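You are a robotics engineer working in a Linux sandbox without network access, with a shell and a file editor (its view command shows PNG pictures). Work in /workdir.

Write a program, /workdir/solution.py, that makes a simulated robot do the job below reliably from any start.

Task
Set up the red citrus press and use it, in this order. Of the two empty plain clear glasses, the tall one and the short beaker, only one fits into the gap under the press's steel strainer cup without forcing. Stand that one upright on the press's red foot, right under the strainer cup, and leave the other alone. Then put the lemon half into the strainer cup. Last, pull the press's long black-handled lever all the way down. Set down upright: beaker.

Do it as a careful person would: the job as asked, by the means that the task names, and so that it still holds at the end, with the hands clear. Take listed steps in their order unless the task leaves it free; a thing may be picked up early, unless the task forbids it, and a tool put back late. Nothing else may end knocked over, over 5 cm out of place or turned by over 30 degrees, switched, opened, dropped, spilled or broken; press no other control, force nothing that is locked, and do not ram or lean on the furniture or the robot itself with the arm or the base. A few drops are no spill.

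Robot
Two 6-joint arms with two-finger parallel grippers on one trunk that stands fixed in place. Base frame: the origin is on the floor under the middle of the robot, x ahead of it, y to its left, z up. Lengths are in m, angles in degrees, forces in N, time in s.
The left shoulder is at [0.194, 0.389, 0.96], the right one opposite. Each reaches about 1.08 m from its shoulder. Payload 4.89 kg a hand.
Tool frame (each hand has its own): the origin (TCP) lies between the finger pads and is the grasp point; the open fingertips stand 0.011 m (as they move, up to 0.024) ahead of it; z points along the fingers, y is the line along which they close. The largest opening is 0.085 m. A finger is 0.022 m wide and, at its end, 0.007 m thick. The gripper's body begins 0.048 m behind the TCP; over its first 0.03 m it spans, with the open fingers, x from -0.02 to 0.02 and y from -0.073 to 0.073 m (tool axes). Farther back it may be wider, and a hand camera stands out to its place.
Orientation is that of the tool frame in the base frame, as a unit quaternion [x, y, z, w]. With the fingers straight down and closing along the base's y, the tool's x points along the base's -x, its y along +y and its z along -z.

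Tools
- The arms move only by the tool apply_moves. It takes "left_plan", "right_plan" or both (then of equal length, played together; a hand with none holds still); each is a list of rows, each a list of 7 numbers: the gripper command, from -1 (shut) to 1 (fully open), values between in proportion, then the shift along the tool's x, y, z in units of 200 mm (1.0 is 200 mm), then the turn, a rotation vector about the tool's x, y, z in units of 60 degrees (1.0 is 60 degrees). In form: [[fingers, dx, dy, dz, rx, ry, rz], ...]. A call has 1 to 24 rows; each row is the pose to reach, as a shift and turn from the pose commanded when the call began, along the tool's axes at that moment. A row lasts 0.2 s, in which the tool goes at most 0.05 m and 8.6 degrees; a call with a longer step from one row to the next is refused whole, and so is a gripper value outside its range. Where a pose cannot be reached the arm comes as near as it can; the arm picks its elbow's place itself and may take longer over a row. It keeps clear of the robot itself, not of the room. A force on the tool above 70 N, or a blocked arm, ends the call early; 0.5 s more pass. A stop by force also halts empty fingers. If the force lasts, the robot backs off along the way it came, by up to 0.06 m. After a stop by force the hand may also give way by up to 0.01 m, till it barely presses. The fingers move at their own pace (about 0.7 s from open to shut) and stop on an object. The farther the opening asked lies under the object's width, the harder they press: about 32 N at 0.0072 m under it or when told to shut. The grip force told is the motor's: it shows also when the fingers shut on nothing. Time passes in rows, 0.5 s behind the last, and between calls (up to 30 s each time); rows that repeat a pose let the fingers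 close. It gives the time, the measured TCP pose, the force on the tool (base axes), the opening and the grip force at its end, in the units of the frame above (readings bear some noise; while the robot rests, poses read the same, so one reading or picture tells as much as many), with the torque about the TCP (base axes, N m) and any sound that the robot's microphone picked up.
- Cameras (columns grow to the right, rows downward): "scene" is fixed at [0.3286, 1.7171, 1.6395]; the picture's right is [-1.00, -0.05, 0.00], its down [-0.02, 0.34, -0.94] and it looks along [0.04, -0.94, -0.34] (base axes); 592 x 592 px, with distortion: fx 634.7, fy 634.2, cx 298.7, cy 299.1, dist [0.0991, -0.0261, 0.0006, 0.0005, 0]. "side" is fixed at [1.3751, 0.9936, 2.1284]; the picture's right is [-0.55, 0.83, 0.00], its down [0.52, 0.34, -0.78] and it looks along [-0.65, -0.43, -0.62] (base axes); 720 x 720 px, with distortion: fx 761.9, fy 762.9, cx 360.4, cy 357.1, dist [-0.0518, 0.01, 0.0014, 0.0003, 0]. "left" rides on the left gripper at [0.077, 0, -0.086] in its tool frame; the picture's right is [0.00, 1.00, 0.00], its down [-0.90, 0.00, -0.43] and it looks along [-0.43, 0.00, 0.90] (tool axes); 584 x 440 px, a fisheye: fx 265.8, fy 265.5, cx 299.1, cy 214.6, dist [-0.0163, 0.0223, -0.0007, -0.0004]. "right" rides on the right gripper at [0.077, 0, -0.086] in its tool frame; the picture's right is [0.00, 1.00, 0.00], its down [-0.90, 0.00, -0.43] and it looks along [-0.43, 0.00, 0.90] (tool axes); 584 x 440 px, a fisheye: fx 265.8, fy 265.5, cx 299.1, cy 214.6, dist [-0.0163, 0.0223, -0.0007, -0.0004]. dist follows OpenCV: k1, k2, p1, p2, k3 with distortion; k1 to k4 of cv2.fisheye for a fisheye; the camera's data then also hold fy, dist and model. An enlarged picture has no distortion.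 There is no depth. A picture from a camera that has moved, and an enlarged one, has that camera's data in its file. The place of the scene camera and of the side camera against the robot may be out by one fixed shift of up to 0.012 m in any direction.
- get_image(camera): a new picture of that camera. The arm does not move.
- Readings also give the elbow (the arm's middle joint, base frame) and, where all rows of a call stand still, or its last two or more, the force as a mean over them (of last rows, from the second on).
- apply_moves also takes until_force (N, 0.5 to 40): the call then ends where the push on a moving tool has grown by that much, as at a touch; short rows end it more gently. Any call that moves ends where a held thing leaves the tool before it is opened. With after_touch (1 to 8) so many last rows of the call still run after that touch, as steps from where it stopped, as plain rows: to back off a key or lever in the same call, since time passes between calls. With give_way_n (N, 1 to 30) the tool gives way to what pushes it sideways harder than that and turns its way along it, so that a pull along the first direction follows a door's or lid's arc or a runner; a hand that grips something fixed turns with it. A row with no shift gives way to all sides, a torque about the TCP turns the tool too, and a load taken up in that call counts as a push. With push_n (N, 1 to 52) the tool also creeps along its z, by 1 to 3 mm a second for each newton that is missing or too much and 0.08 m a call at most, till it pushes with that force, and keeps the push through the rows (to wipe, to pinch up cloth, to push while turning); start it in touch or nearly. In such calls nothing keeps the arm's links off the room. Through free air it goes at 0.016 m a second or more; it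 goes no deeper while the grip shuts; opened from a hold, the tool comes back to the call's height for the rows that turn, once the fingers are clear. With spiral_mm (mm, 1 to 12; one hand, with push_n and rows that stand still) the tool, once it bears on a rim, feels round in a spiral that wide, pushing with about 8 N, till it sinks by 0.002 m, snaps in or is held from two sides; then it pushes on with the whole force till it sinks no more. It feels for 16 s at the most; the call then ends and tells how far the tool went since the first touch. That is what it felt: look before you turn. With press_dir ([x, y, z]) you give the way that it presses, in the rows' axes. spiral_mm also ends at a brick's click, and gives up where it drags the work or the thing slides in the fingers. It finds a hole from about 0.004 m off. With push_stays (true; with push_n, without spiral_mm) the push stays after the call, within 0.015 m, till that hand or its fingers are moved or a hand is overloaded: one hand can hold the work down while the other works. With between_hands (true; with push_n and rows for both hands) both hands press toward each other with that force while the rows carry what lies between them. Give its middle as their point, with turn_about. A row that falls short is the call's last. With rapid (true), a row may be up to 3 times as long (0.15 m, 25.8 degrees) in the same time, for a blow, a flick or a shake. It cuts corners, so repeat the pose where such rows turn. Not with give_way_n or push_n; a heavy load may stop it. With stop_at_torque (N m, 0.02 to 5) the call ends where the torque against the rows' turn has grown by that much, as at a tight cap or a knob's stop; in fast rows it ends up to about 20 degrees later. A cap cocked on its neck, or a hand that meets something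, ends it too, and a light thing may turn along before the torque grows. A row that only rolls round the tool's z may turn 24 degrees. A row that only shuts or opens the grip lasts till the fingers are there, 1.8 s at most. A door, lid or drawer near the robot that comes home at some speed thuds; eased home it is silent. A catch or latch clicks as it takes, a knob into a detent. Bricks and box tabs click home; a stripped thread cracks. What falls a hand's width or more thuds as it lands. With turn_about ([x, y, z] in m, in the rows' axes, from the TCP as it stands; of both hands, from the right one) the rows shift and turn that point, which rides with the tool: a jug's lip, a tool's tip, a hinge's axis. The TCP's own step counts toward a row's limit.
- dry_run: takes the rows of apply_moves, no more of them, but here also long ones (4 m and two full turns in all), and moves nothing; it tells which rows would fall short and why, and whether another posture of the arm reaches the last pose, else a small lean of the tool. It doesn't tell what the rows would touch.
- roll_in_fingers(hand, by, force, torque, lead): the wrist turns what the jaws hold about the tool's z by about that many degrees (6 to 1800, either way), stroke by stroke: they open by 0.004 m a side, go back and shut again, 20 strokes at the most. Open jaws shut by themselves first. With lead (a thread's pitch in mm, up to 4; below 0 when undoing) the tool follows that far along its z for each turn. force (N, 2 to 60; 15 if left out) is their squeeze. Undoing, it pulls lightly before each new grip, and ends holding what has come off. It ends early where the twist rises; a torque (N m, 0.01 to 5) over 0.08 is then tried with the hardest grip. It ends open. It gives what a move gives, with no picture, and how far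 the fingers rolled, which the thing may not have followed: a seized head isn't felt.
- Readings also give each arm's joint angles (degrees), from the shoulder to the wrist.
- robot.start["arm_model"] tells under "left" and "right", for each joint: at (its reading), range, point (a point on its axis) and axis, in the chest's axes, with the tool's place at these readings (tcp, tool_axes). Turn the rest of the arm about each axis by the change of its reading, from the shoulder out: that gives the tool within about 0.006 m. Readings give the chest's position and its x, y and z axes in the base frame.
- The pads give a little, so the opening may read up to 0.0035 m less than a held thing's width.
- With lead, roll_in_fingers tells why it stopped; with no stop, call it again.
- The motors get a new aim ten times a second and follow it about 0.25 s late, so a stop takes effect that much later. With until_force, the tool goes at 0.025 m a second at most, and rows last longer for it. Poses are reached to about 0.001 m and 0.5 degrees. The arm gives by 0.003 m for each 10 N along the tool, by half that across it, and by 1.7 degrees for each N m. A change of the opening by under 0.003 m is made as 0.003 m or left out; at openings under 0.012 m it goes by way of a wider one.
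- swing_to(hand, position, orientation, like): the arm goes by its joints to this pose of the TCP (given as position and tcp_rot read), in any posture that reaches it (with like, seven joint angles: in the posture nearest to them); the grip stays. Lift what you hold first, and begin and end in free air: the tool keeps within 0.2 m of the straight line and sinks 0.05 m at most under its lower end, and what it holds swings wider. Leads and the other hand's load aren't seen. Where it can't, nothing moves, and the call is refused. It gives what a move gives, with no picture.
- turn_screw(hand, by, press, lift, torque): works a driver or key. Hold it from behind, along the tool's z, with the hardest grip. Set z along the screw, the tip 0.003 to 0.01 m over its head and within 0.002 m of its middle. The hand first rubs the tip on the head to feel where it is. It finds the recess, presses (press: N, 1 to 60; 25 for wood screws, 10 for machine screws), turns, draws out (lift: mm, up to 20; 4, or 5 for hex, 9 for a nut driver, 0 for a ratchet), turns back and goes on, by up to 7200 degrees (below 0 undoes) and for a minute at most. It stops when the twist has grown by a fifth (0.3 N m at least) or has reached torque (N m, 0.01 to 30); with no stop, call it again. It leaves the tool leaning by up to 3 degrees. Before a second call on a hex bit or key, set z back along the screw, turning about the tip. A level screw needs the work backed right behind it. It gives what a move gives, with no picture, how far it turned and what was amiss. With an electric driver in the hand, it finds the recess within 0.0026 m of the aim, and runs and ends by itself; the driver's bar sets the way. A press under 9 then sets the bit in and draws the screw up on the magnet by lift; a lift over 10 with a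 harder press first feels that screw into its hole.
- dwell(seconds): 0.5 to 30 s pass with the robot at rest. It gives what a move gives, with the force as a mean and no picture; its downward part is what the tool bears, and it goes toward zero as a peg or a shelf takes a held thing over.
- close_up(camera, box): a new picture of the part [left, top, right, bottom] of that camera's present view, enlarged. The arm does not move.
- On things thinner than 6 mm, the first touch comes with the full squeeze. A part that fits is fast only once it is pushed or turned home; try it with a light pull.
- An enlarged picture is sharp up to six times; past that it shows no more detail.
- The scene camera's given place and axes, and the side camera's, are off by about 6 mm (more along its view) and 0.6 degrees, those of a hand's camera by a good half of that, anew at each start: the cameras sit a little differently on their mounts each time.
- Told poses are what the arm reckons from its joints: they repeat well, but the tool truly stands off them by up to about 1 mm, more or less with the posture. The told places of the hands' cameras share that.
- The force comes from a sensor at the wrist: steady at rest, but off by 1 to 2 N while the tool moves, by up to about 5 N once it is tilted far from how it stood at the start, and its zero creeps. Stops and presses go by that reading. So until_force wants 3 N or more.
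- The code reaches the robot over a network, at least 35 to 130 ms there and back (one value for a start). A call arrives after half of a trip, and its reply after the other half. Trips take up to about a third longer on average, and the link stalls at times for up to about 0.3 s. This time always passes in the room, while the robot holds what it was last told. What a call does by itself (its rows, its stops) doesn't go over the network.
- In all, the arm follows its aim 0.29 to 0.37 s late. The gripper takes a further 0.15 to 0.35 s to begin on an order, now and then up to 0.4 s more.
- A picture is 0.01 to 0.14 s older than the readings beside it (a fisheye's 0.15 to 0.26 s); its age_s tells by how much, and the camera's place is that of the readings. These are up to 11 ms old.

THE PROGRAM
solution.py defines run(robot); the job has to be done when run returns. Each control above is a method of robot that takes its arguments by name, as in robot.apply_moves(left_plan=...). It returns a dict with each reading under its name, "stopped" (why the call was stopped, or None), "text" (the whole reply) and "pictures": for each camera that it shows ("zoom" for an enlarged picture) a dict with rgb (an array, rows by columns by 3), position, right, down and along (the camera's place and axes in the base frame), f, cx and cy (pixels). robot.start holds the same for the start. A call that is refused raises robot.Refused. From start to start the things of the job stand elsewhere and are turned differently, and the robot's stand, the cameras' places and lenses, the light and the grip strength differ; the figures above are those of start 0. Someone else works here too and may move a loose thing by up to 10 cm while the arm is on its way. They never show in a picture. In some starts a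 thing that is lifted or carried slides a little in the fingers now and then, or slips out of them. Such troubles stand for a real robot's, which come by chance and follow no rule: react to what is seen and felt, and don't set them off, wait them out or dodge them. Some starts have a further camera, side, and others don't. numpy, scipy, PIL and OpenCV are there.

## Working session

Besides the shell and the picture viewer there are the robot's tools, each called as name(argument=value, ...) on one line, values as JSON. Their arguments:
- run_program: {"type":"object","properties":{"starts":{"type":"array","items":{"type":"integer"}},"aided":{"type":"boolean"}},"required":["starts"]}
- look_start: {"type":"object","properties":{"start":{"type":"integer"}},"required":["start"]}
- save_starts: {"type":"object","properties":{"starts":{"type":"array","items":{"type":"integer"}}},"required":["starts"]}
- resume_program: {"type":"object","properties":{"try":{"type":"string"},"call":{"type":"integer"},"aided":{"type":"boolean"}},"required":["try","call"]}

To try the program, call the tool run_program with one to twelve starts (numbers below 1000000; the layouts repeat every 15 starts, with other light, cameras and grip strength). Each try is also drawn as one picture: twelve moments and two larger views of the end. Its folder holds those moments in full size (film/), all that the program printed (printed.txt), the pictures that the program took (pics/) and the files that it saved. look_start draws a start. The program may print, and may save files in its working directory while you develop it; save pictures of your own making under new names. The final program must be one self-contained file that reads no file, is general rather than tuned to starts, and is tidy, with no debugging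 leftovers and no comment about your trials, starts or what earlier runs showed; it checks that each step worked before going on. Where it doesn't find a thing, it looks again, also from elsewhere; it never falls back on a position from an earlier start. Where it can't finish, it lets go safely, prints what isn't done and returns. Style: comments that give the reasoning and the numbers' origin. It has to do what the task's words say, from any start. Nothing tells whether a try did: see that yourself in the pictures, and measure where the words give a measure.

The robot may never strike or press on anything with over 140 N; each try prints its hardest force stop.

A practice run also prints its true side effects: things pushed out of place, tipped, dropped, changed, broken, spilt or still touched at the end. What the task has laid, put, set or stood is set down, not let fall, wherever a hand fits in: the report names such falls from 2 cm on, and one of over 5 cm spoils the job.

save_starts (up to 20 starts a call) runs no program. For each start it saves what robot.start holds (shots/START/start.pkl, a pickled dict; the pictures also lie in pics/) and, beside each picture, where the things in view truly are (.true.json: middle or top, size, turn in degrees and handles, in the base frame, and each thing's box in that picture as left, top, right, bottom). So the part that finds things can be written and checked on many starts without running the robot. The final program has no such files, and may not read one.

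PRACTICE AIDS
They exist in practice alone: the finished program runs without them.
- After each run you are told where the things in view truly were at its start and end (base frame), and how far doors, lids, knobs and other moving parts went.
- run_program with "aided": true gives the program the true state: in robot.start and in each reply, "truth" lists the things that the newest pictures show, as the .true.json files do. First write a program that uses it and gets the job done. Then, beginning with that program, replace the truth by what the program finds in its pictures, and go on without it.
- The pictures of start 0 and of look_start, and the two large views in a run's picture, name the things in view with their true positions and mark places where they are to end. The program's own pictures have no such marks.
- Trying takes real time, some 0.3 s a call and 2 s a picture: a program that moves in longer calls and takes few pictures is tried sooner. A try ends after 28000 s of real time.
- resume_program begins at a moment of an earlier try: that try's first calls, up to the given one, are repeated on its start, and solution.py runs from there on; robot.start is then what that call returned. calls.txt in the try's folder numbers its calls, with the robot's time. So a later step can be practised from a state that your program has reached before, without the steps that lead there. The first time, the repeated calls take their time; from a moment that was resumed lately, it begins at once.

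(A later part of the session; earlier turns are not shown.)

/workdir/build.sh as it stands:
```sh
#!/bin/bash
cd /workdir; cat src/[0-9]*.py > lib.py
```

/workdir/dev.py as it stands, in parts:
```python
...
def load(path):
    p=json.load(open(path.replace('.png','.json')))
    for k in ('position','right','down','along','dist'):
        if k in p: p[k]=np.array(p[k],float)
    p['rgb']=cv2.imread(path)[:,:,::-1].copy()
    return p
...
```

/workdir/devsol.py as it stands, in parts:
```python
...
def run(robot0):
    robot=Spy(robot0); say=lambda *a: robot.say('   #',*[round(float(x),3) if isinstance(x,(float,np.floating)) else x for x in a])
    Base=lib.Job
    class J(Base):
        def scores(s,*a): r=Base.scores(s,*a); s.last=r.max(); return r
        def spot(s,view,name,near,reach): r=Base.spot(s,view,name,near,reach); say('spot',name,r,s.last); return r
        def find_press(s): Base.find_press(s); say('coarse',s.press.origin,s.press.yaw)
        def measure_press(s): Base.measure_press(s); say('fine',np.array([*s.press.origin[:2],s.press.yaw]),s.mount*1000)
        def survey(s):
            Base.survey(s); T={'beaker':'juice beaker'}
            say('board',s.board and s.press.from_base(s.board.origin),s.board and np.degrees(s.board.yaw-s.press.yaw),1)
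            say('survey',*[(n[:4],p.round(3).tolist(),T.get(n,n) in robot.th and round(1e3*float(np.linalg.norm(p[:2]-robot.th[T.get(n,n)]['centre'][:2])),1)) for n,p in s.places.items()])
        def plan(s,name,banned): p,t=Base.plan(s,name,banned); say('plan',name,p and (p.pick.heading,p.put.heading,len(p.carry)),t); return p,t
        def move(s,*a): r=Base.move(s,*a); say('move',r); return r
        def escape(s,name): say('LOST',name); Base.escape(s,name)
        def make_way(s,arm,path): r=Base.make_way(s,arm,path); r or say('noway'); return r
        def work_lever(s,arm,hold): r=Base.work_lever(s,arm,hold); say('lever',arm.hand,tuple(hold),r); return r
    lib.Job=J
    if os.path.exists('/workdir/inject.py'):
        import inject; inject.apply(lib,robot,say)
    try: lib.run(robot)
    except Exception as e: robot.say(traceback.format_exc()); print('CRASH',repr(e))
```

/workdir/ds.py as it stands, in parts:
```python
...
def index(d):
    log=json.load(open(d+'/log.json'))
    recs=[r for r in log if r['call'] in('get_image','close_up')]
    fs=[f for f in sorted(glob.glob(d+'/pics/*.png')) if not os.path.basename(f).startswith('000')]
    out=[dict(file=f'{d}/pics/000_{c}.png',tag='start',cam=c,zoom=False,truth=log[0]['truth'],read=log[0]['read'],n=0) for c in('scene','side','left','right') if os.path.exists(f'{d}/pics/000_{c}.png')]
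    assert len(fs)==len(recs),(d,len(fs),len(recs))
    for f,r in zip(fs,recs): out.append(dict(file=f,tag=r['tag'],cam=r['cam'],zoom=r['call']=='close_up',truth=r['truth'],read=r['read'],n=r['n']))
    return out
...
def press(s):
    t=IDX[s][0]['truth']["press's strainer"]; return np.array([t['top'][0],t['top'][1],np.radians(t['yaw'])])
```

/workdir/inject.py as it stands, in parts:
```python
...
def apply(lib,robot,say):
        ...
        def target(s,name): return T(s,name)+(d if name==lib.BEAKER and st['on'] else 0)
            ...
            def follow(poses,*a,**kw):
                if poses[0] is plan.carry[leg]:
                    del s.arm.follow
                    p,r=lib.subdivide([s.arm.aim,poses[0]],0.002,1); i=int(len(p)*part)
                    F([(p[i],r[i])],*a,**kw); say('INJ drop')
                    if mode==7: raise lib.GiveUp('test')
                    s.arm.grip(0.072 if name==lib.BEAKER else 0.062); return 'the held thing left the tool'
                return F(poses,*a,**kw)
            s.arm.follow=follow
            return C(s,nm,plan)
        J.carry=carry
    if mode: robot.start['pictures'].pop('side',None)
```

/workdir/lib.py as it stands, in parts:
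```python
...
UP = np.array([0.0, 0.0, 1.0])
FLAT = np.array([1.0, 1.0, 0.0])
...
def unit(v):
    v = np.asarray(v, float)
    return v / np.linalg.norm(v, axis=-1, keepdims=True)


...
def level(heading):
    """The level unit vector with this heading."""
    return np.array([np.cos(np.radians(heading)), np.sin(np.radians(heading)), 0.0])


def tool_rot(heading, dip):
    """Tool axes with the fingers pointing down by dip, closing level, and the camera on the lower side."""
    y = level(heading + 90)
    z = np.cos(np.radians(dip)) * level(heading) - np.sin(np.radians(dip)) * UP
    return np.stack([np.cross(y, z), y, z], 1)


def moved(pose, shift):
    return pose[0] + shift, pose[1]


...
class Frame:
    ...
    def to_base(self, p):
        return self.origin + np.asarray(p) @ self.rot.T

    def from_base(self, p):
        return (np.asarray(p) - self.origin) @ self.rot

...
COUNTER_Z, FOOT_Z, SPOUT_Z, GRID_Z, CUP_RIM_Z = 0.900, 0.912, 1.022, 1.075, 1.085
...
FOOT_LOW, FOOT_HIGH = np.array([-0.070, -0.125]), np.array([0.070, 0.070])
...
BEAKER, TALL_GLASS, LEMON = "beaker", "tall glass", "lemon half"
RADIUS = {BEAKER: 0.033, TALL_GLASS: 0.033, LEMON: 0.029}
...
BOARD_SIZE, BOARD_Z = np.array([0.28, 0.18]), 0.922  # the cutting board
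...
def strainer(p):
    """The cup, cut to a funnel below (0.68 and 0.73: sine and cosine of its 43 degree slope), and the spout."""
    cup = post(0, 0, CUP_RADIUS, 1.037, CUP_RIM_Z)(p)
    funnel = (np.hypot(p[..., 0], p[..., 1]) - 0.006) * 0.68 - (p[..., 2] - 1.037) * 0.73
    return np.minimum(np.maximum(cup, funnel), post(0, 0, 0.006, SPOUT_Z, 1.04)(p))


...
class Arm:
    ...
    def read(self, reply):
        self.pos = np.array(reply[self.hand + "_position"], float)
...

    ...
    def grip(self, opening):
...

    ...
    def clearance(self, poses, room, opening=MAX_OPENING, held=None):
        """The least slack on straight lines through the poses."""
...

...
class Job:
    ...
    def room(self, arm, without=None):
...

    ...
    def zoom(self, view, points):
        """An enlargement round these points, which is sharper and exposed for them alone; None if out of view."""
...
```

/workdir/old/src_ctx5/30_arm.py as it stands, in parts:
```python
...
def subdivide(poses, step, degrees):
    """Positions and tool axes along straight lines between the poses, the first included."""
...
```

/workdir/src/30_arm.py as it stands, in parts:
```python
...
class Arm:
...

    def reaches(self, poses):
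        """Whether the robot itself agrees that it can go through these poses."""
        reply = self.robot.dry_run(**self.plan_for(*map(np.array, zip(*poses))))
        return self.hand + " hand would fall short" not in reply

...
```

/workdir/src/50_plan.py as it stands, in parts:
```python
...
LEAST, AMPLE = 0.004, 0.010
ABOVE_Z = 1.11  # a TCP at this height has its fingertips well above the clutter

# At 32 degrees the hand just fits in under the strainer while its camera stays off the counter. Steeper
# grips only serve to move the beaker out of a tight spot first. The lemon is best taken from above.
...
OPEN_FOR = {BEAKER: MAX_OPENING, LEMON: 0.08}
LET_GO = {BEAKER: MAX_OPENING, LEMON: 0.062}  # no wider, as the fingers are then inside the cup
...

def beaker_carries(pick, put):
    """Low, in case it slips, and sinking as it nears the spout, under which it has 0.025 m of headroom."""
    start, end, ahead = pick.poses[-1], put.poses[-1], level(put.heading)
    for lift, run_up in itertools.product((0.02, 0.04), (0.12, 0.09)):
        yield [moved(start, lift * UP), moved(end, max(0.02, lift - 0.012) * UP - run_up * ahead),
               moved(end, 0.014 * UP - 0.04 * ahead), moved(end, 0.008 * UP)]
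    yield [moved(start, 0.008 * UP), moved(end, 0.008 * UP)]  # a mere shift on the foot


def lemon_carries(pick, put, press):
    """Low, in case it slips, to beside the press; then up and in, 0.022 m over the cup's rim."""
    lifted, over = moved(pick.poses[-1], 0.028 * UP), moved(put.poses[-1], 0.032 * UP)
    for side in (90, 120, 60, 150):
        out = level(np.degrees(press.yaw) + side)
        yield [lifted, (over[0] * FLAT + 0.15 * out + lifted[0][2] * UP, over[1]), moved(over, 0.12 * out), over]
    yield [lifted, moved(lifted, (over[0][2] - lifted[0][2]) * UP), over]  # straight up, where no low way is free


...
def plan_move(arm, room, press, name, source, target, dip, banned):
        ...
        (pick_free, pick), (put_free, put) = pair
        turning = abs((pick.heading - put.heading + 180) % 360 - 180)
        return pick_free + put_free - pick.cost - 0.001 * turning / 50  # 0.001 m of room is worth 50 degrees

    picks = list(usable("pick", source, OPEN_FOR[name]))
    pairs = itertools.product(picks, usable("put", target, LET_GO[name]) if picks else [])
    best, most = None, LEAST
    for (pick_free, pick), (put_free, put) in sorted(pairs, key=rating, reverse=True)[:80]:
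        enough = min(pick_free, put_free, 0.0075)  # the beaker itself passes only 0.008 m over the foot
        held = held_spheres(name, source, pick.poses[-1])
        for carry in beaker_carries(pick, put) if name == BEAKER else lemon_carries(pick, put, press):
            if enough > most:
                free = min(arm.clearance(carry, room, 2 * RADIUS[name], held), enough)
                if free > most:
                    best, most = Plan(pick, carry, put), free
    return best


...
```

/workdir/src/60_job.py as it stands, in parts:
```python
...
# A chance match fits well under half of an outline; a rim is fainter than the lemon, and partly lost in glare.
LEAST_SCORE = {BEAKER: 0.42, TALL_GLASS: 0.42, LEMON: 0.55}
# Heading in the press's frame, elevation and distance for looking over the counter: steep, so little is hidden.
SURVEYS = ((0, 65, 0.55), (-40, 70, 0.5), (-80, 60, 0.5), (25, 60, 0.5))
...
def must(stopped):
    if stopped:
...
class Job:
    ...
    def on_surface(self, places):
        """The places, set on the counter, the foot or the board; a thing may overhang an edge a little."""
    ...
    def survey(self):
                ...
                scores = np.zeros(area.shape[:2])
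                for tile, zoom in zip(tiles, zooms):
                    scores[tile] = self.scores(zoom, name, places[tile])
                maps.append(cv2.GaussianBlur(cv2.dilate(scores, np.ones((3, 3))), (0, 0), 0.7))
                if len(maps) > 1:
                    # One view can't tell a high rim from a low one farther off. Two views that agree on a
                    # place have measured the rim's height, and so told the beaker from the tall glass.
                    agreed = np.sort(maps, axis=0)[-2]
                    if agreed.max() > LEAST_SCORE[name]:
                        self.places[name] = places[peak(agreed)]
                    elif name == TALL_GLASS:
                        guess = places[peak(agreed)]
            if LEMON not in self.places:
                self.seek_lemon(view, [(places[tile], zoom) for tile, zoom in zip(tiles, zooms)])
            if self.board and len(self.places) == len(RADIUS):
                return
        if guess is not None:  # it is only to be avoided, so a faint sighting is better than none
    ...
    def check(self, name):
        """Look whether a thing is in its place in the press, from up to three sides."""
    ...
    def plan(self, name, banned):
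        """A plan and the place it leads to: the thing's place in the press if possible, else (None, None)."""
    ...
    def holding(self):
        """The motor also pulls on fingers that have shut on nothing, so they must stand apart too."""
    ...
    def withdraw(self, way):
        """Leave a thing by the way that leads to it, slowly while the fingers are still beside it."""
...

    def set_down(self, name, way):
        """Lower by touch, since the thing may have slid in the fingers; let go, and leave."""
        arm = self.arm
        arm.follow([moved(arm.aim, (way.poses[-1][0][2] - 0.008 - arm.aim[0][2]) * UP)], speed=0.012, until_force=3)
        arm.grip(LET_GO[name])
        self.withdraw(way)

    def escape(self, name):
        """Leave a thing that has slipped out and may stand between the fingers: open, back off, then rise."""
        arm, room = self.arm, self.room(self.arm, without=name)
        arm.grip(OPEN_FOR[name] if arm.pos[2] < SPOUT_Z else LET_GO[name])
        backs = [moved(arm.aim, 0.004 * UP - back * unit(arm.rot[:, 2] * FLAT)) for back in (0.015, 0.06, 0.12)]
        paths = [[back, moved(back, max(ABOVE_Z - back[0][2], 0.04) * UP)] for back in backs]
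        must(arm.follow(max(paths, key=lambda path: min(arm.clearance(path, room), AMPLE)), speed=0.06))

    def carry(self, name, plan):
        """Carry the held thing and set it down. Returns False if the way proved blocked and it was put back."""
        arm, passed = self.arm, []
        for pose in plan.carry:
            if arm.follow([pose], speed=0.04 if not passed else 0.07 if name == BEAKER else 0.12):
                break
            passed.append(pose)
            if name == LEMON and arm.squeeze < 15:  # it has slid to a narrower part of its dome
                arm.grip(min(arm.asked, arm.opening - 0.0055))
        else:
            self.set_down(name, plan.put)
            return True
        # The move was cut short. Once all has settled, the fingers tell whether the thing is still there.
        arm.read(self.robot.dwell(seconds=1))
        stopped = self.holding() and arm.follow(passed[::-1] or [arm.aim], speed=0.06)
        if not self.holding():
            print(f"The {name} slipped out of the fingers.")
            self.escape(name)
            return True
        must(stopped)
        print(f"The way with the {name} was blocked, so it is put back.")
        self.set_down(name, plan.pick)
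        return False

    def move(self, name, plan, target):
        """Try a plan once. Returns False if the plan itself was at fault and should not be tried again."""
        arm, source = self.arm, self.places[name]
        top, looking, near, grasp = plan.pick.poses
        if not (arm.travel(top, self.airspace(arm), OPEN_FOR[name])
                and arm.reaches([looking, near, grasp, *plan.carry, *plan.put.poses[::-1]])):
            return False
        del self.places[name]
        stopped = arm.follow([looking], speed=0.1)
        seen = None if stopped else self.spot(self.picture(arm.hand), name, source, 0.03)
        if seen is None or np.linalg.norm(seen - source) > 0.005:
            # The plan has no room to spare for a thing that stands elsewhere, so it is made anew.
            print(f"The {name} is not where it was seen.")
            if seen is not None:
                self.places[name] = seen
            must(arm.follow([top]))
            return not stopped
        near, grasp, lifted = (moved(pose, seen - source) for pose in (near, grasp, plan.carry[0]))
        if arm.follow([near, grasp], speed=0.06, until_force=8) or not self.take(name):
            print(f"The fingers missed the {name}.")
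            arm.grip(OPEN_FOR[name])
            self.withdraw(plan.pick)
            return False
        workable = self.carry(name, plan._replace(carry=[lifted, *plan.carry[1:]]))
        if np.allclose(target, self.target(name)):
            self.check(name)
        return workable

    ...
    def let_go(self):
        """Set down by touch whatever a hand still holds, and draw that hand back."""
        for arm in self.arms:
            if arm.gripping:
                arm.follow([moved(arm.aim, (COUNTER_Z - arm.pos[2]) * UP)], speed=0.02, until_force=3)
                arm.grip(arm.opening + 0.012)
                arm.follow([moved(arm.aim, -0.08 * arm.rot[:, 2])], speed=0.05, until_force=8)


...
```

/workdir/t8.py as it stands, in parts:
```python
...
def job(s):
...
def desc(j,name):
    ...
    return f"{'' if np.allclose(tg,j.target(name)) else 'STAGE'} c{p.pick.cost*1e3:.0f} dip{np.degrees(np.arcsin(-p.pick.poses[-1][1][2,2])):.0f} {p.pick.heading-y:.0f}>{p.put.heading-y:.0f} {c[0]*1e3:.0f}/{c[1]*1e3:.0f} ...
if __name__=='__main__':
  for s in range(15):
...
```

View /workdir/runs/032_start12003/film.png

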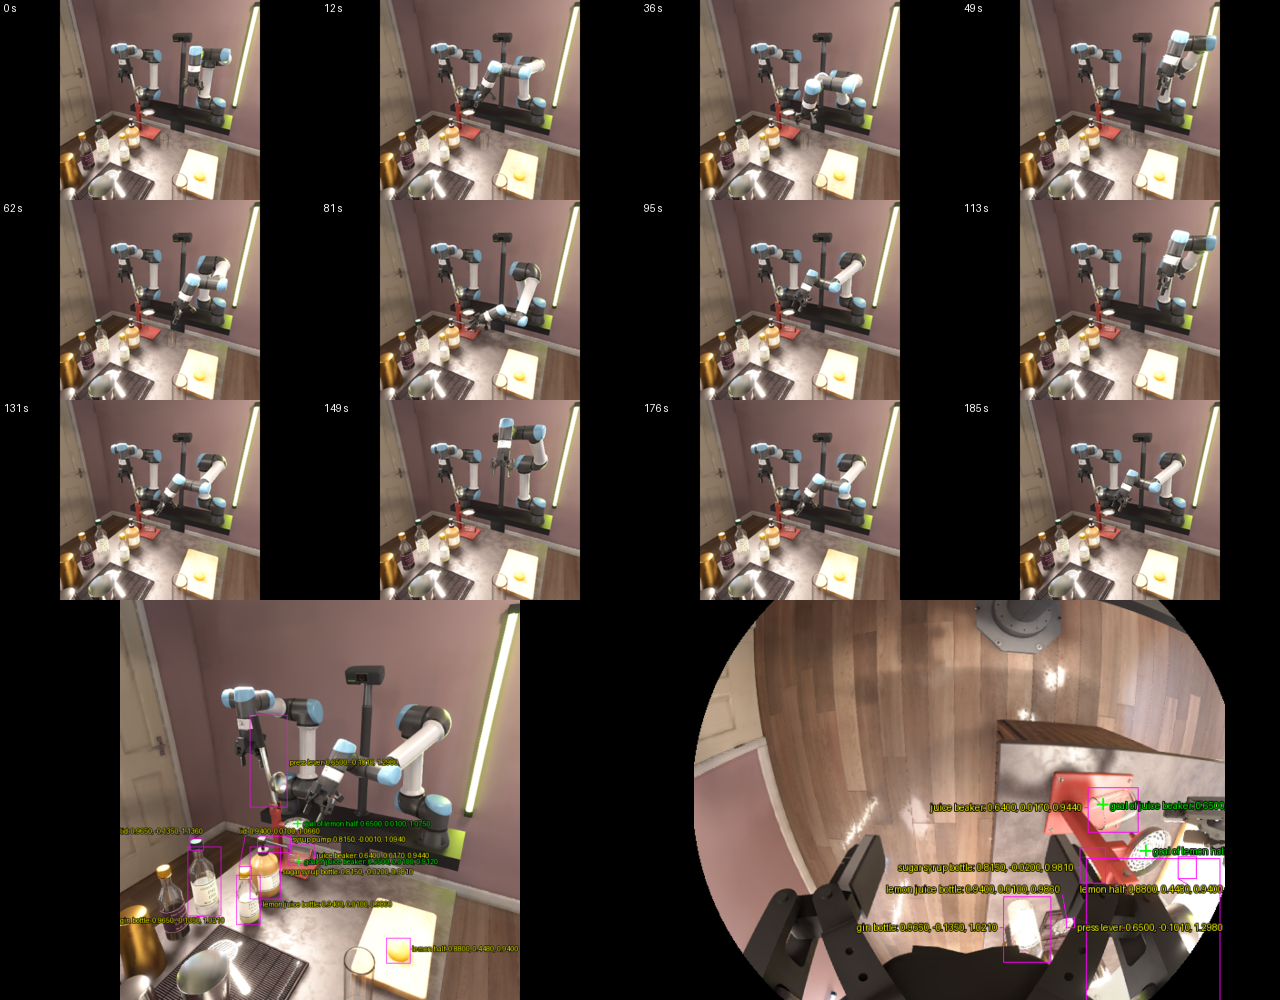

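```bash
cd /workdir && cat > t19.py <<'E'
import glob,json,numpy as np
n=0
for d in sorted(glob.glob('runs/0[123]*_start*')):
    try: J=json.load(open(d+'/log.json'))
    except Exception: continue
    for name in('juice beaker','lemon half'):
        ref=None; seq=[]
        for r in J:
            if r['call']!='apply_moves' or name not in r['truth']: continue
            T=r['truth'][name]; p=np.array(r['read']['left_position']); c=np.array(T['centre'])
            held=r['read']['left_grip_force']>4 and np.linalg.norm(p-c)<0.06
            if held:
                if ref is None: ref=(p-c)[2]; seq=[]
                seq.append((round(1e3*((p-c)[2]-ref)),T.get('tilt')))
            elif ref is not None:
                n+=name[0]=='j'
                if max(abs(a) for a,b in seq)>=3 or max(b or 0 for a,b in seq)>3: print(d[5:],name[:5],*[f'{a}/{b}' for a,b in seq])
                ref=None
print(n)
E
python3 t19.py
```

```text
011_start12 juice 0/0 0/0 1/0 -5/2 -6/2 -5/2
015_start11 juice 0/0 1/0 -2/2 -2/2 -7/0 -10/4 -11/4
024_start17 juice 0/0 1/0 10/2 10/2 10/2 9/2
024_start25 lemon 0/0 0/0 5/3 6/3 6/3 6/2
024_start26 juice 0/0 16/0 17/1 17/1 16/0 16/0 16/0
024_start26 lemon 0/0 0/0 3/1 3/1 4/1 4/0
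026_start3012 juice 0/0 10/2 10/2 10/2 10/2 10/2
026_start7503 lemon 0/0 0/0 0/0 4/2 4/2 3/2
026_start9006 juice 0/0 10/0 11/1 11/1 10/0 10/0
026_start9006 lemon 0/0 0/0 0/0 2/1 3/1
031_start200 lemon 0/0 1/0 0/0 6/0 6/1 6/0
031_start202 juice 0/0 1/0 1/0 -2/3 -3/3 -3/3
031_start202 lemon 0/0 5/2 5/2 5/2 5/2 11/0
031_start204 lemon 0/0 0/0 0/0 0/0 6/3 7/3 7/0
031_start205 lemon 0/0 1/0 4/2 4/2 4/2 4/1
031_start206 lemon 0/0 0/0 -1/0 6/3 5/3 5/2
032_start12003 juice 0/0 15/9 16/9 8/40 3/50 1/53
032_start13508 lemon 0/0 0/0 5/3
032_start13508 lemon 0/0 0/0 0/0 0/0 7/2 7/0
032_start15012 juice 0/0 0/0 13/14 13/14 12/13 10/6
032_start15012 lemon 0/0 0/0 -1/0 3/2 4/2 3/2
90
```

```bash
cd /workdir && for d in 024_start26 032_start15012 015_start11; do echo $d; grep -E "take/|carry/" runs/$d/log.txt | head -7 | sed -E "s/\('lemon.*//; s/bring\/(move\/)+//; s/stopped in row ([0-9]+)[^(]*\([^(]*/STOP\1 /" | cut -c1-200; done; cat > t20.py <<'E'
from t8 import *
j=job(3); room=j.room(j.arm,BEAKER); T=j.target(BEAKER)
for h in (-130,-90,-40,-10):
  for dip in (32,28):
    g=(T+0.048*UP-0.004*level(h),tool_rot(h,dip))
    print(h,dip,[round(1e3*j.arm.clearance([moved(g,z*UP)]*2,room,0.066)) for z in np.arange(-0.012,0.037,0.004)])
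E
python3 t20.py
```

```text
024_start26
54 50.0 take/grip/follow l [0.8611, 0.1582, 0.948] F [-0.3, 0.5, 0.0] o 0.0643 35.3   ('juice', 0.866, 0.159, 0.943, 0) 
55 51.3 carry/follow l [0.8617, 0.1585, 0.9674] F [0.3, 0.5, -2.0] o 0.0652 35.4   ('juice', 0.866, 0.159, 0.946, 0) 
56 56.8 carry/follow l [0.5746, 0.0059, 0.9776] F [0.2, 0.7, -1.0] o 0.0652 36.4   ('juice', 0.579, 0.006, 0.956, 1) 
57 58.3 carry/follow l [0.5266, -0.0196, 0.9796] F [0.0, 0.8, -0.8] o 0.0652 36.2   ('juice', 0.532, -0.019, 0.958, 1) 
58 60.2 carry/follow l [0.6049, -0.0334, 0.9761] F [-1.1, 1.9, 5.3] o 0.0652 35.5   ('juice', 0.61, -0.033, 0.955, 0) 
59 61.5 carry/follow l [0.6438, -0.0403, 0.9761] F [-4.3, 1.7, 16.5] o 0.0652 35.6   ('juice', 0.648, -0.04, 0.955, 0) 
60 62.6 carry/set_down/follow l [0.6449, -0.0404, 0.9762] F [-1.0, 0.6, 2.4] o 0.0652 35.9 STOP3 ('juice', 0.649, -0.04, 0.955, 0) 
032_start15012
44 46.8 take/grip/follow l [0.6937, 0.2123, 0.9479] F [-0.8, 0.8, 2.2] o 0.0635 20.9   ('juice', 0.699, 0.211, 0.943, 0) 
45 48.2 carry/carry/follow l [0.694, 0.2125, 0.9682] F [-0.9, 1.4, 0.4] o 0.0635 20.1   ('juice', 0.699, 0.211, 0.963, 0) 
46 52.8 carry/carry/follow l [0.5772, -0.0177, 0.9798] F [-0.5, 1.4, 0.7] o 0.0645 21.1   ('juice', 0.577, -0.018, 0.962, 14) 
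47 54.8 carry/carry/follow l [0.6558, -0.0318, 0.9774] F [-2.0, 1.2, 8.2] o 0.0645 20.6   ('juice', 0.655, -0.032, 0.96, 14) 
48 56.3 carry/carry/follow l [0.6946, -0.0382, 0.977] F [-4.2, 1.3, 18.4] o 0.0645 20.9   ('juice', 0.694, -0.039, 0.96, 13) 
49 57.4 carry/carry/set_down/follow l [0.6956, -0.0384, 0.976] F [-0.8, 1.6, 1.7] o 0.0645 21.3 STOP3 ('juice', 0.699, -0.039, 0.961, 6) 
50 58.8 carry/carry/set_down/grip/follow l [0.6955, -0.0384, 0.9764] F [-1.3, 1.0, 2.3] o 0.0853 0.0   ('juice', 0.693, -0.039, 0.955, 0) 
015_start11
45 46.0 take/grip/follow l [0.865, 0.1605, 0.9481] F [-3.3, 1.6, 0.1] o 0.0644 34.5   ('juice', 0.866, 0.158, 0.943, 0) 
46 47.4 carry/follow l [0.8651, 0.1607, 0.9679] F [-3.2, 1.4, -1.9] o 0.0644 34.4   ('juice', 0.867, 0.158, 0.962, 0) 
47 52.9 carry/follow l [0.5771, 0.0077, 0.9779] F [-3.2, 1.5, -1.4] o 0.0633 30.3   ('juice', 0.579, 0.006, 0.975, 2) 
48 54.6 carry/follow l [0.5288, -0.0178, 0.9799] F [-3.1, 1.7, -1.6] o 0.0633 30.5   ('juice', 0.531, -0.02, 0.977, 2) 
49 56.6 carry/follow l [0.6074, -0.0318, 0.974] F [-3.8, 1.5, -1.4] o 0.0629 29.0   ('juice', 0.606, -0.034, 0.976, 0) 
50 58.0 carry/follow l [0.647, -0.0382, 0.9681] F [-4.1, 1.3, -1.3] o 0.0623 28.3   ('juice', 0.647, -0.041, 0.973, 4) 
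51 60.2 carry/set_down/follow l [0.6477, -0.0383, 0.9524] F [-3.8, 1.6, -1.0] o 0.0623 28.5   ('juice', 0.648, -0.041, 0.958, 4) 
-130 32 [15, 19, 19, 16, 13, 10, 7, 4, 2, -1, -1, -1, 2]
-130 28 [7, 11, 15, 19, 20, 17, 14, 11, 8, 5, 5, 5, 5]
-90 32 [15, 19, 19, 16, 13, 10, 7, 4, 2, -1, -1, -1, 2]
-90 28 [7, 11, 15, 19, 20, 17, 14, 11, 8, 5, 5, 5, 5]
-40 32 [15, 19, 19, 16, 13, 10, 7, 4, 2, -1, -1, -1, 2]
-40 28 [7, 11, 15, 19, 20, 17, 14, 11, 8, 5, 5, 5, 5]
-10 32 [15, 19, 19, 16, 13, 10, 7, 4, 2, -1, -1, -1, 2]
-10 28 [7, 11, 15, 19, 20, 17, 14, 11, 8, 5, 5, 5, 5]
```

```bash
cd /workdir
cat runs/0[23]*/log.txt | grep "# spot beaker" | awk '{print ($4=="None"?"none":"seen"), $NF}' | sort -k1,1 -k2,2n | awk '{a[$1]=a[$1]" "$2} END{for(k in a) print k, substr(a[k],1,200), "...", substr(a[k],length(a[k])-60)}'; grep -n -B1 "spot beaker" runs/032_start13508/log.txt | cut -c1-120 | head -3; ls runs/032_start13508/pics | sed -n 30,40p | tr '\n' ' '
```

```text
none  0.112 0.129 0.132 0.132 0.136 0.15 0.153 0.158 0.158 0.167 0.178 0.187 0.187 0.192 0.196 0.199 0.21 0.211 0.228 0.279 0.279 0.285 ... 87 0.187 0.192 0.196 0.199 0.21 0.211 0.228 0.279 0.279 0.285
seen  0.147 0.152 0.427 0.464 0.515 0.522 0.523 0.525 0.526 0.526 0.527 0.528 0.529 0.53 0.534 0.535 0.539 0.54 0.542 0.544 0.545 0.545 0.546 0.55 0.55 0.55 0.551 0.551 0.553 0.554 0.554 0.556 0.557 0.557  ... 32 0.732 0.737 0.743 0.744 0.744 0.745 0.748 0.77 0.773 0.791
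14-48 47.2 bring/move/move/follow l [0.7824, 0.0562, 1.0224] F [0.1, -0.5, 0.6] o 0.0853 0.0   ('juice', 0.777, 0.04, 0.
15:   # spot beaker [0.7774 0.0408 0.9   ] 0.427
--
023_zoom.png 024_zoom.json 024_zoom.png 025_zoom.json 025_zoom.png 026_zoom.json 026_zoom.png 027_zoom.json 027_zoom.png 028_zoom.json 028_zoom.png 
```

```bash
cd /workdir && python3 - <<'E'
import json,glob,cv2,numpy as np
J=json.load(open('runs/032_start13508/log.json'))
pics=[r for r in J if r['call'] in('get_image','close_up')]
fs=sorted(f for f in glob.glob('runs/032_start13508/pics/*.png') if not f.split('/')[-1].startswith('000'))
print(len(pics),len(fs))
k=[i for i,r in enumerate(pics) if r['n'] in(50,51)]
print([fs[i] for i in k])
im=[cv2.imread(fs[i]) for i in k]; h=440
cv2.imwrite('v/a.png',np.hstack([cv2.resize(a,(int(a.shape[1]*h/a.shape[0]),h)) for a in im]))
E
grep -l "spot beaker.* 0.464" runs/*/log.txt
```

```text
92 92
['runs/032_start13508/pics/058_left.png', 'runs/032_start13508/pics/059_zoom.png']
runs/021_start8/log.txt
```

View /workdir/v/a.png

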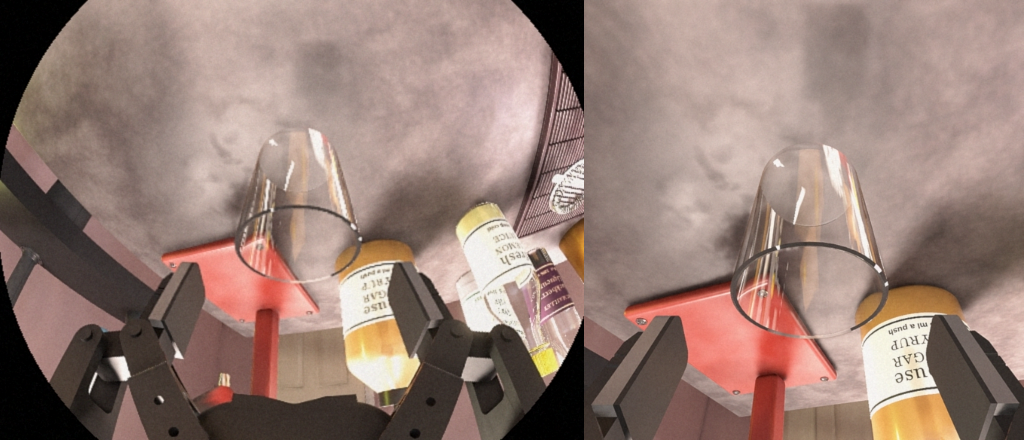

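```bash
cd /workdir && grep -E "^   # (spot lemon|plan|survey)" runs/032_start13505/log.txt | tail -19 | cut -c1-110; python3 - <<'E'
import json,glob,cv2,numpy as np
fs=sorted(f for f in glob.glob('runs/032_start13505/pics/*zoom.png'))[-2:]
im=[cv2.imread(f) for f in fs]; h=360
cv2.imwrite('v/a.png',np.hstack([cv2.resize(a,(int(a.shape[1]*h/a.shape[0]),h)) for a in im]))
E
```

```text
   # plan lemon half None None
   # spot lemon half [0.7168 0.0412 0.9   ] 0.593
   # survey ('beak', [0.701, -0.04, 0.912], 0.5) ('lemo', [0.717, 0.041, 0.9], 6.2) ('tall', [1.05, 0.349, 0.9
   # plan lemon half (-90, -90, 4) [ 0.7002 -0.039   1.075 ]
   # spot lemon half [0.7108 0.0342 0.912 ] 0.63
   # plan lemon half (-100, -100, 4) [ 0.7002 -0.039   1.075 ]
   # spot lemon half [0.719  0.0348 0.912 ] 0.593
   # plan lemon half (-110, -110, 4) [ 0.7002 -0.039   1.075 ]
   # spot lemon half [0.714  0.0355 0.912 ] 0.604
   # plan lemon half (-100, -100, 4) [ 0.7002 -0.039   1.075 ]
   # spot lemon half [0.7189 0.0347 0.912 ] 0.613
   # plan lemon half (-110, -110, 4) [ 0.7002 -0.039   1.075 ]
   # spot lemon half [0.7139 0.0354 0.912 ] 0.625
   # plan lemon half (-100, -100, 4) [ 0.7002 -0.039   1.075 ]
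   # spot lemon half [0.7188 0.0345 0.912 ] 0.582
   # plan lemon half (-110, -110, 4) [ 0.7002 -0.039   1.075 ]
   # spot lemon half [0.7138 0.0353 0.912 ] 0.619
   # plan lemon half (-100, -100, 4) [ 0.7002 -0.039   1.075 ]
   # spot lemon half [0.7198 0.0353 0.912 ] 0.582
```

View /workdir/v/a.png

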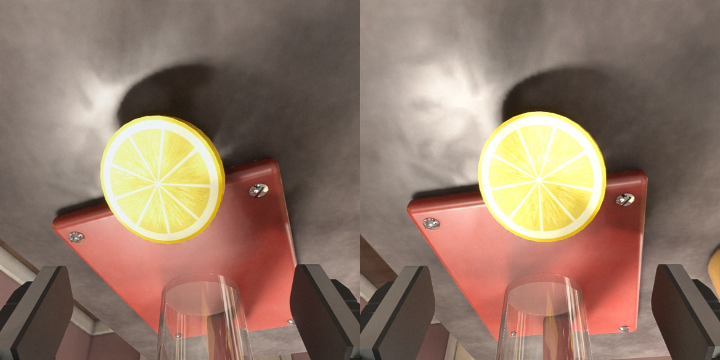

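```bash
cd /workdir && cp -r src old/src_ctx6 && python3 - <<'E'
p='src/50_plan.py'; s=open(p).read()
old=s[s.index("def beaker_carries"):s.index("def lemon_carries")]
new='''def beaker_carries(pick, put, press):
    """Low and level, since a beaker that slips goes down between the fingers until it meets the counter.

    The foot's edge is crossed high enough to clear it even then. That way ends 0.05 m short of the spout,
    where the beaker's middle is well over the foot and the hand is still clear of the strainer.
    """
    start, end = pick.poses[-1], put.poses[-1]
    if abs(end[0][2] - start[0][2]) < 0.005:  # no edge to cross
        yield [moved(start, LOW * UP), moved(end, LOW * UP)]
    short = moved(end, (LOW + SKIM) * UP - 0.05 * level(put.heading))
    x, y, z = press.from_base(short[0])
    for lift, aside in itertools.product((LOW, z - start[0][2], LOW + BOARD_Z - COUNTER_Z), (0, -0.04, 0.04)):
        lifted = moved(start, max(lift, LOW) * UP)
        before_foot = [x + aside, max(y, FOOT_HIGH[1] + RADIUS[BEAKER] + AMPLE)]
        yield [lifted, *((press.to_base([*before_foot, height]), end[1]) for height in (lifted[0][2], z)), short]


'''
s=s.replace(old,new)
s=s.replace("beaker_carries(pick, put) if name == BEAKER else lemon_carries(pick, put, press):","(beaker_carries if name == BEAKER else lemon_carries)(pick, put, press):")
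s=s.replace("ABOVE_Z = 1.11  # a TCP at this height has its fingertips well above the clutter\n","ABOVE_Z = 1.11  # a TCP at this height has its fingertips well above the clutter\nLOW, SKIM = 0.012, 0.008  # the beaker's height over the counter, and over the foot (0.025 m would touch the spout)\n")
s=s.replace("enough = min(pick_free, put_free, 0.0075)  # the beaker itself passes only 0.008 m over the foot","enough = min(pick_free, put_free, SKIM)")
open(p,'w').write(s)

p='src/60_job.py'; s=open(p).read()
old=s[s.index("    def set_down"):s.index("    def escape")]
new='''    def touch_down(self, pose):
        """Lower the held thing until it stands. Returns how far above the pose that is: so far it has slid down."""
        arm = self.arm
        arm.follow([moved(arm.aim, (pose[0][2] - 0.014 - arm.aim[0][2]) * UP)], speed=0.012, until_force=3)
        return arm.pos[2] - pose[0][2]

    def set_down(self, name, way):
        """Stand the held thing at the end of a way, let go, and leave."""
        arm, end = self.arm, way.poses[-1]
        slid = self.touch_down(end)
        if np.linalg.norm((end[0] - arm.pos) * FLAT) > 0.02:
            # The beaker stands short of the spout. Held 0.005 m higher up than planned, it would bring the
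            # hand too near the strainer; a lean of 10 degrees shows as just as much. It is then taken anew.
            if abs(slid) > 0.005:
                print(f"The {name} slid by {slid:.3f} m in the fingers.")
                self.places[name] = self.on_surface(arm.pos + 0.004 * level(way.heading))
                self.escape(name)
                return
            arm.follow([moved(arm.aim, SKIM * UP), moved(end, (slid + SKIM) * UP)], speed=0.04)
            self.touch_down(end)
        arm.grip(LET_GO[name])
        self.withdraw(way)

'''
s=s.replace(old,new)
s=s.replace('''        if np.allclose(target, self.target(name)):
            self.check(name)''','''        if name not in self.places and np.allclose(target, self.target(name)):
            self.check(name)''')
s=s.replace('''LEAST_SCORE = {BEAKER: 0.42, TALL_GLASS: 0.42, LEMON: 0.55}
''','''# Over the whole counter chance has more tries, and a rim has to fit better.
LEAST_SCORE, LEAST_SURVEY_SCORE = {BEAKER: 0.35, LEMON: 0.55}, 0.42
''')
s=s.replace("if agreed.max() > LEAST_SCORE[name]:","if agreed.max() > LEAST_SURVEY_SCORE:")
s=s.replace('"""Leave a thing that has slipped out and may stand between the fingers: open, back off, then rise."""','"""Leave a thing that has slipped and may stand between the fingers: open, back off, then rise."""')
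open(p,'w').write(s)
E
./build.sh; cat t10.py; cat > t21.py <<'E'
from t8 import *
from multiprocessing import Pool
def f(s):
    j=job(s); out=[str(s),desc(j,BEAKER)]
    p,t=j.plan(BEAKER,set())
    if not np.allclose(t,j.target(BEAKER)): j.places[BEAKER]=t; out.append(desc(j,BEAKER)); p,t=j.plan(BEAKER,set())
    out.append(str([np.round(1e3*(j.press.from_base(q[0])-[0,0,.948])).astype(int).tolist() for q in p.carry]).replace(' ',''))
    j.places[BEAKER]=t-0.05*level(p.put.heading); out.append(desc(j,BEAKER))
    return ' |'.join(out).replace(' dip32','')
if __name__=='__main__':
    with Pool(2) as p: print('\n'.join(p.map(f,range(15))))
E
python3 t21.py
```

```text
from t8 import *
from collections import Counter
np.set_printoptions(precision=3,suppress=True)
rng=np.random.default_rng(int(sys.argv[1])); C=Counter()
for it in range(int(sys.argv[2])):
    s=it%15; j=job(s); name=(BEAKER,LEMON)[(it//15)%2]
    if name==LEMON: j.places[BEAKER]=j.target(BEAKER)
    while True:
        p=j.places[name]+rng.uniform(.05,.1)*level(rng.uniform(0,360)); u=j.press.from_base(p)
        if name==BEAKER and j.things(name)(p*[1,1,0]+.945*UP)>.04 and BOARD(j.board.from_base(p*[1,1,0]+.91*UP))>.04 and FIXTURES['foot'](u+.005*UP)>.038 and u[0]>-.08 and FIXTURES['mat'](u+.005*UP)>.038: break
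        if name==LEMON and BOARD(j.board.from_base(p*[1,1,0]+.911*UP))<-.0105 and j.things(name)(p+.05*UP)>.035: break
    j.places[name]=p; d=desc(j,name); k='FAIL' if d=='FAIL' else ' '.join(d.split(' ')[:3]); C[name,k]+=1
    if d=='FAIL': print(s,name,u,'board',j.press.from_base(j.board.origin),flush=True)
print(sorted(C.items()))
0 | c0 -85>-85 14/16 n4 1.3s |[[116,85,32],[-5,113,32],[-5,113,32],[-5,54,32]] | c0 -105>-105 14/12 n4 1.3s
1 | c0 -120>-120 11/9 n4 1.0s |[[-36,171,12],[27,113,12],[27,113,32],[27,47,32]] | c0 -120>-120 26/12 n4 0.9s
2 | c0 -90>-90 14/8 n4 1.2s |[[179,133,12],[0,113,12],[0,113,32],[0,54,32]] | c0 -110>-110 14/12 n4 0.9s
3 | c0 -130>-130 15/9 n4 0.9s |[[101,174,12],[35,113,12],[35,113,32],[35,41,32]] | c0 -130>-130 12/12 n4 1.0s
4 | c0 -40>-40 15/9 n4 1.0s |[[150,206,12],[-41,113,12],[-41,113,32],[-41,35,32]] | c0 -60>-60 14/12 n4 0.9s
5 | c0 -80>-80 15/8 n4 1.0s |[[151,116,12],[-9,113,12],[-9,113,32],[-9,53,32]] | c0 -100>-100 14/12 n4 0.9s
6 | c0 -20>-20 15/10 n4 0.9s |[[97,129,12],[-51,113,12],[-51,113,32],[-51,18,32]] | c0 -40>-40 14/12 n4 0.9s
7 |STAGE c0 dip55 -145>-145 24/12 n2 2.5s | c0 -135>-135 15/10 n4 0.9s |[[23,153,12],[38,113,12],[38,113,32],[38,38,32]] | c0 -125>-125 11/12 n4 0.8s
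8 | c0 -110>-110 15/8 n4 0.9s |[[128,134,12],[18,113,12],[18,113,32],[18,51,32]] | c0 -130>-130 14/12 n4 1.0s
9 | c0 -60>-60 15/9 n4 1.4s |[[107,198,12],[-27,113,12],[-27,113,32],[-27,47,32]] | c0 -80>-80 14/12 n4 1.0s
10 | c0 -30>-30 11/10 n4 1.0s |[[139,227,12],[-47,113,12],[-47,113,32],[-47,27,32]] | c0 -50>-50 14/12 n4 0.9s
11 | c0 -10>-10 10/11 n4 1.2s |[[212,201,12],[-53,113,12],[-53,113,32],[-53,9,32]] | c0 -30>-30 14/12 n4 0.9s
12 | c0 -20>-20 14/10 n4 1.0s |[[-5,252,12],[-51,113,12],[-51,113,32],[-51,18,32]] | c0 -40>-40 14/12 n4 1.0s
13 | c0 -60>-60 15/9 n4 0.9s |[[-18,188,12],[-27,113,12],[-27,113,32],[-27,47,32]] | c0 -80>-80 14/12 n4 0.9s
14 |STAGE c0 dip55 -30>-30 16/12 n2 3.1s | c0 -40>-40 15/9 n4 0.9s |[[17,153,12],[-41,113,12],[-41,113,32],[-41,35,32]] | c0 -60>-60 14/12 n4 0.9s
```

```bash
cd /workdir && python3 - <<'E'
p='src/50_plan.py'; s=open(p).read()
old=s[s.index("def beaker_carries"):s.index("def lemon_carries")]
new='''def beaker_carries(pick, put, press):
    """Low and level, since a beaker that slips goes down between the fingers until it meets the counter.

    It rises just before the foot, by so much that it clears the edge even then, and stops 0.05 m short of
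    the spout, where its middle is well over the foot and the hand is still clear of the strainer.
    """
    start, end = pick.poses[-1], put.poses[-1]
    if abs(end[0][2] - start[0][2]) < 0.005:  # no edge to cross
        yield [moved(start, LOW * UP), moved(end, LOW * UP)]
    short = moved(end, (LOW + SKIM) * UP - 0.05 * level(put.heading))
    x, y, high = press.from_base(short[0])
    y = max(y, FOOT_HIGH[1] + RADIUS[BEAKER] + AMPLE)
    for lift in (LOW, LOW + BOARD_Z - COUNTER_Z):  # the second passes over the board
        lifted = moved(start, lift * UP)
        yield [lifted, *((press.to_base([x, y, z]), end[1]) for z in (lifted[0][2], high)), short]
        yield [moved(start, max(lift, high - start[0][2]) * UP), short]  # straight, where no low way is free


'''
s=s.replace(old,new)
open(p,'w').write(s)

p='src/60_job.py'; s=open(p).read()
old=s[s.index("    def touch_down"):s.index("    def move(")]
new='''    def escape(self, name):
        """Leave a thing that has slipped and may stand between the fingers: open, back off, then rise."""
        arm, room = self.arm, self.room(self.arm, without=name)
        arm.grip(OPEN_FOR[name] if arm.pos[2] < SPOUT_Z else LET_GO[name])
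        backs = [moved(arm.aim, 0.004 * UP - back * unit(arm.rot[:, 2] * FLAT)) for back in (0.015, 0.06, 0.12)]
        paths = [[back, moved(back, max(ABOVE_Z - back[0][2], 0.04) * UP)] for back in backs]
        must(arm.follow(max(paths, key=lambda path: min(arm.clearance(path, room), AMPLE)), speed=0.06))

    def leave_here(self, name):
        """Let go of a thing that has touched down on the way, to take it anew from there."""
        self.places[name] = self.on_surface(self.arm.pos + 0.004 * unit(self.arm.rot[:, 2] * FLAT))
        self.escape(name)

    def set_down(self, name, way):
        """Stand the held thing at the end of a way, by touch since it may have slid; let go, and leave."""
        arm, end = self.arm, way.poses[-1]
        arm.touch_down()
        if np.linalg.norm((end[0] - arm.pos) * FLAT) > 0.02:
            # The beaker stands short of the spout, and the hand's height tells how far it has slid. Over
            # 0.005 m would bring the hand too near the strainer; a lean of 10 degrees shows as just as much.
            slid = arm.pos[2] - end[0][2]
            if abs(slid) > 0.005:
                print(f"The {name} slid by {slid:.3f} m in the fingers.")
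                self.leave_here(name)
                return
            arm.follow([moved(arm.aim, SKIM * UP), moved(end, (slid + SKIM) * UP)], speed=0.04)
            arm.touch_down()
        arm.grip(LET_GO[name])
        self.withdraw(way)

    def carry(self, name, plan):
        """Carry the held thing and set it down. Returns False if the way proved blocked."""
        arm, passed = self.arm, []
        for pose in plan.carry:
            # The beaker feels its way over the foot's edge, which would tip it if it had only just slipped.
            feeling = {"until_force": 3} if name == BEAKER and pose is plan.carry[-1] else {}
            if arm.follow([pose], speed=0.04 if not passed else 0.07 if name == BEAKER else 0.12, **feeling):
                break
            passed.append(pose)
            if name == LEMON and arm.squeeze < 15:  # it has slid to a narrower part of its dome
                arm.grip(min(arm.asked, arm.opening - 0.0055))
        else:
            self.set_down(name, plan.put)
            return True
        # The move was cut short. Once all has settled, the fingers tell whether the thing is still there.
        # The lemon then goes all the way back; the beaker is always close over a surface.
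        arm.read(self.robot.dwell(seconds=1))
        way_back = passed[::-1] if name == LEMON else passed[-1:]
        stopped = self.holding() and arm.follow(way_back or [arm.aim], speed=0.06)
        if not self.holding():
            print(f"The {name} slipped out of the fingers.")
            self.escape(name)
            return True
        must(stopped)
        print(f"The {name} met something on its way.")
        arm.touch_down()
        self.leave_here(name)
        return False

'''
s=s.replace(old,new)
s=s.replace("                arm.follow([moved(arm.aim, (COUNTER_Z - arm.pos[2]) * UP)], speed=0.02, until_force=3)\n","                arm.touch_down()\n")
open(p,'w').write(s)

p='src/30_arm.py'; s=open(p).read()
s=s.replace('''    def reaches(self, poses):''','''    def touch_down(self):
        """Sink slowly until what is held stands on something; 3 N is the least that can be felt for sure."""
        self.follow([moved(self.aim, (COUNTER_Z - self.pos[2]) * UP)], speed=0.012, until_force=3)

    def reaches(self, poses):''')
open(p,'w').write(s)

s=open('inject.py').read()
s=s.replace("    if mode: robot","""    if mode in(11,12,13,14):   # beaker slips down to the surface and is held again
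        C=J.carry
        def carry(s,nm,plan):
            if nm!=lib.BEAKER or not st['on'] or plan.carry[-1][0][2]<.975: return C(s,nm,plan)
            st['on']=False; F=s.arm.follow
            leg,part={11:(-1,0),12:(-1,.35),13:(1,.5),14:(-1,.7)}[mode]
            def follow(poses,*a,**kw):
                if poses[0] is plan.carry[leg]:
                    del s.arm.follow
                    p,r=lib.subdivide([s.arm.aim,poses[0]],0.002,1); i=int(len(p)*part)
                    F([(p[i],r[i])],speed=0.07); say('INJ slip'); s.arm.grip(0.069); s.arm.grip(0.056)
                return F(poses,*a,**kw)
            s.arm.follow=follow
            return C(s,nm,plan)
        J.carry=carry
    if mode: robot""")
open('inject.py','w').write(s)
E
./build.sh; python3 t21.py | cut -c1-150; (python3 t10.py 1 15 & python3 t10.py 2 15; wait)
```

```text
0 | c0 -85>-85 14/16 n2 1.3s |[[116,85,32],[-5,54,32]] | c0 -105>-105 14/12 n4 1.0s
1 | c0 -120>-120 11/9 n4 1.0s |[[-36,171,12],[27,113,12],[27,113,32],[27,47,32]] | c0 -120>-120 26/12 n4 1.1s
2 | c0 -90>-90 14/8 n4 1.1s |[[179,133,12],[0,113,12],[0,113,32],[0,54,32]] | c0 -110>-110 14/12 n4 0.9s
3 | c0 -130>-130 15/9 n4 1.0s |[[101,174,12],[35,113,12],[35,113,32],[35,41,32]] | c0 -130>-130 12/12 n4 0.9s
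4 | c0 -40>-40 15/9 n4 1.0s |[[150,206,12],[-41,113,12],[-41,113,32],[-41,35,32]] | c0 -60>-60 14/12 n4 1.0s
5 | c0 -80>-80 15/8 n4 1.0s |[[151,116,12],[-9,113,12],[-9,113,32],[-9,53,32]] | c0 -100>-100 14/12 n4 0.9s
6 | c0 -20>-20 15/10 n4 1.5s |[[97,129,12],[-51,113,12],[-51,113,32],[-51,18,32]] | c0 -40>-40 14/12 n4 1.0s
7 |STAGE c0 dip55 -145>-145 24/12 n2 2.8s | c0 -135>-135 15/10 n4 0.9s |[[23,153,12],[38,113,12],[38,113,32],[38,38,32]] | c0 -125>-125 11/12 n4 1.0s
8 | c0 -110>-110 15/8 n4 1.0s |[[128,134,12],[18,113,12],[18,113,32],[18,51,32]] | c0 -130>-130 14/12 n4 0.9s
9 | c0 -60>-60 15/9 n4 1.0s |[[107,198,12],[-27,113,12],[-27,113,32],[-27,47,32]] | c0 -80>-80 14/12 n4 1.0s
10 | c0 -30>-30 11/10 n4 0.9s |[[139,227,12],[-47,113,12],[-47,113,32],[-47,27,32]] | c0 -50>-50 14/12 n4 1.0s
11 | c0 -10>-10 10/11 n4 0.9s |[[212,201,12],[-53,113,12],[-53,113,32],[-53,9,32]] | c0 -30>-30 14/12 n4 0.9s
12 | c0 -20>-20 14/10 n4 0.9s |[[-5,252,12],[-51,113,12],[-51,113,32],[-51,18,32]] | c0 -40>-40 14/12 n4 0.9s
13 | c0 -60>-60 15/9 n4 0.9s |[[-18,188,12],[-27,113,12],[-27,113,32],[-27,47,32]] | c0 -80>-80 14/12 n4 0.9s
14 |STAGE c0 dip55 -30>-30 16/12 n2 2.8s | c0 -40>-40 15/9 n4 1.0s |[[17,153,12],[-41,113,12],[-41,113,32],[-41,35,32]] | c0 -60>-60 14/12 n4 1.0s
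[(('beaker', ' c0 dip32'), 14), (('beaker', ' c8 dip32'), 1)]
14 beaker [0.293 0.193 0.9  ] board [0.098 0.334 0.   ]
[(('beaker', ' c0 dip32'), 13), (('beaker', ' c8 dip32'), 1), (('beaker', 'FAIL'), 1)]
```

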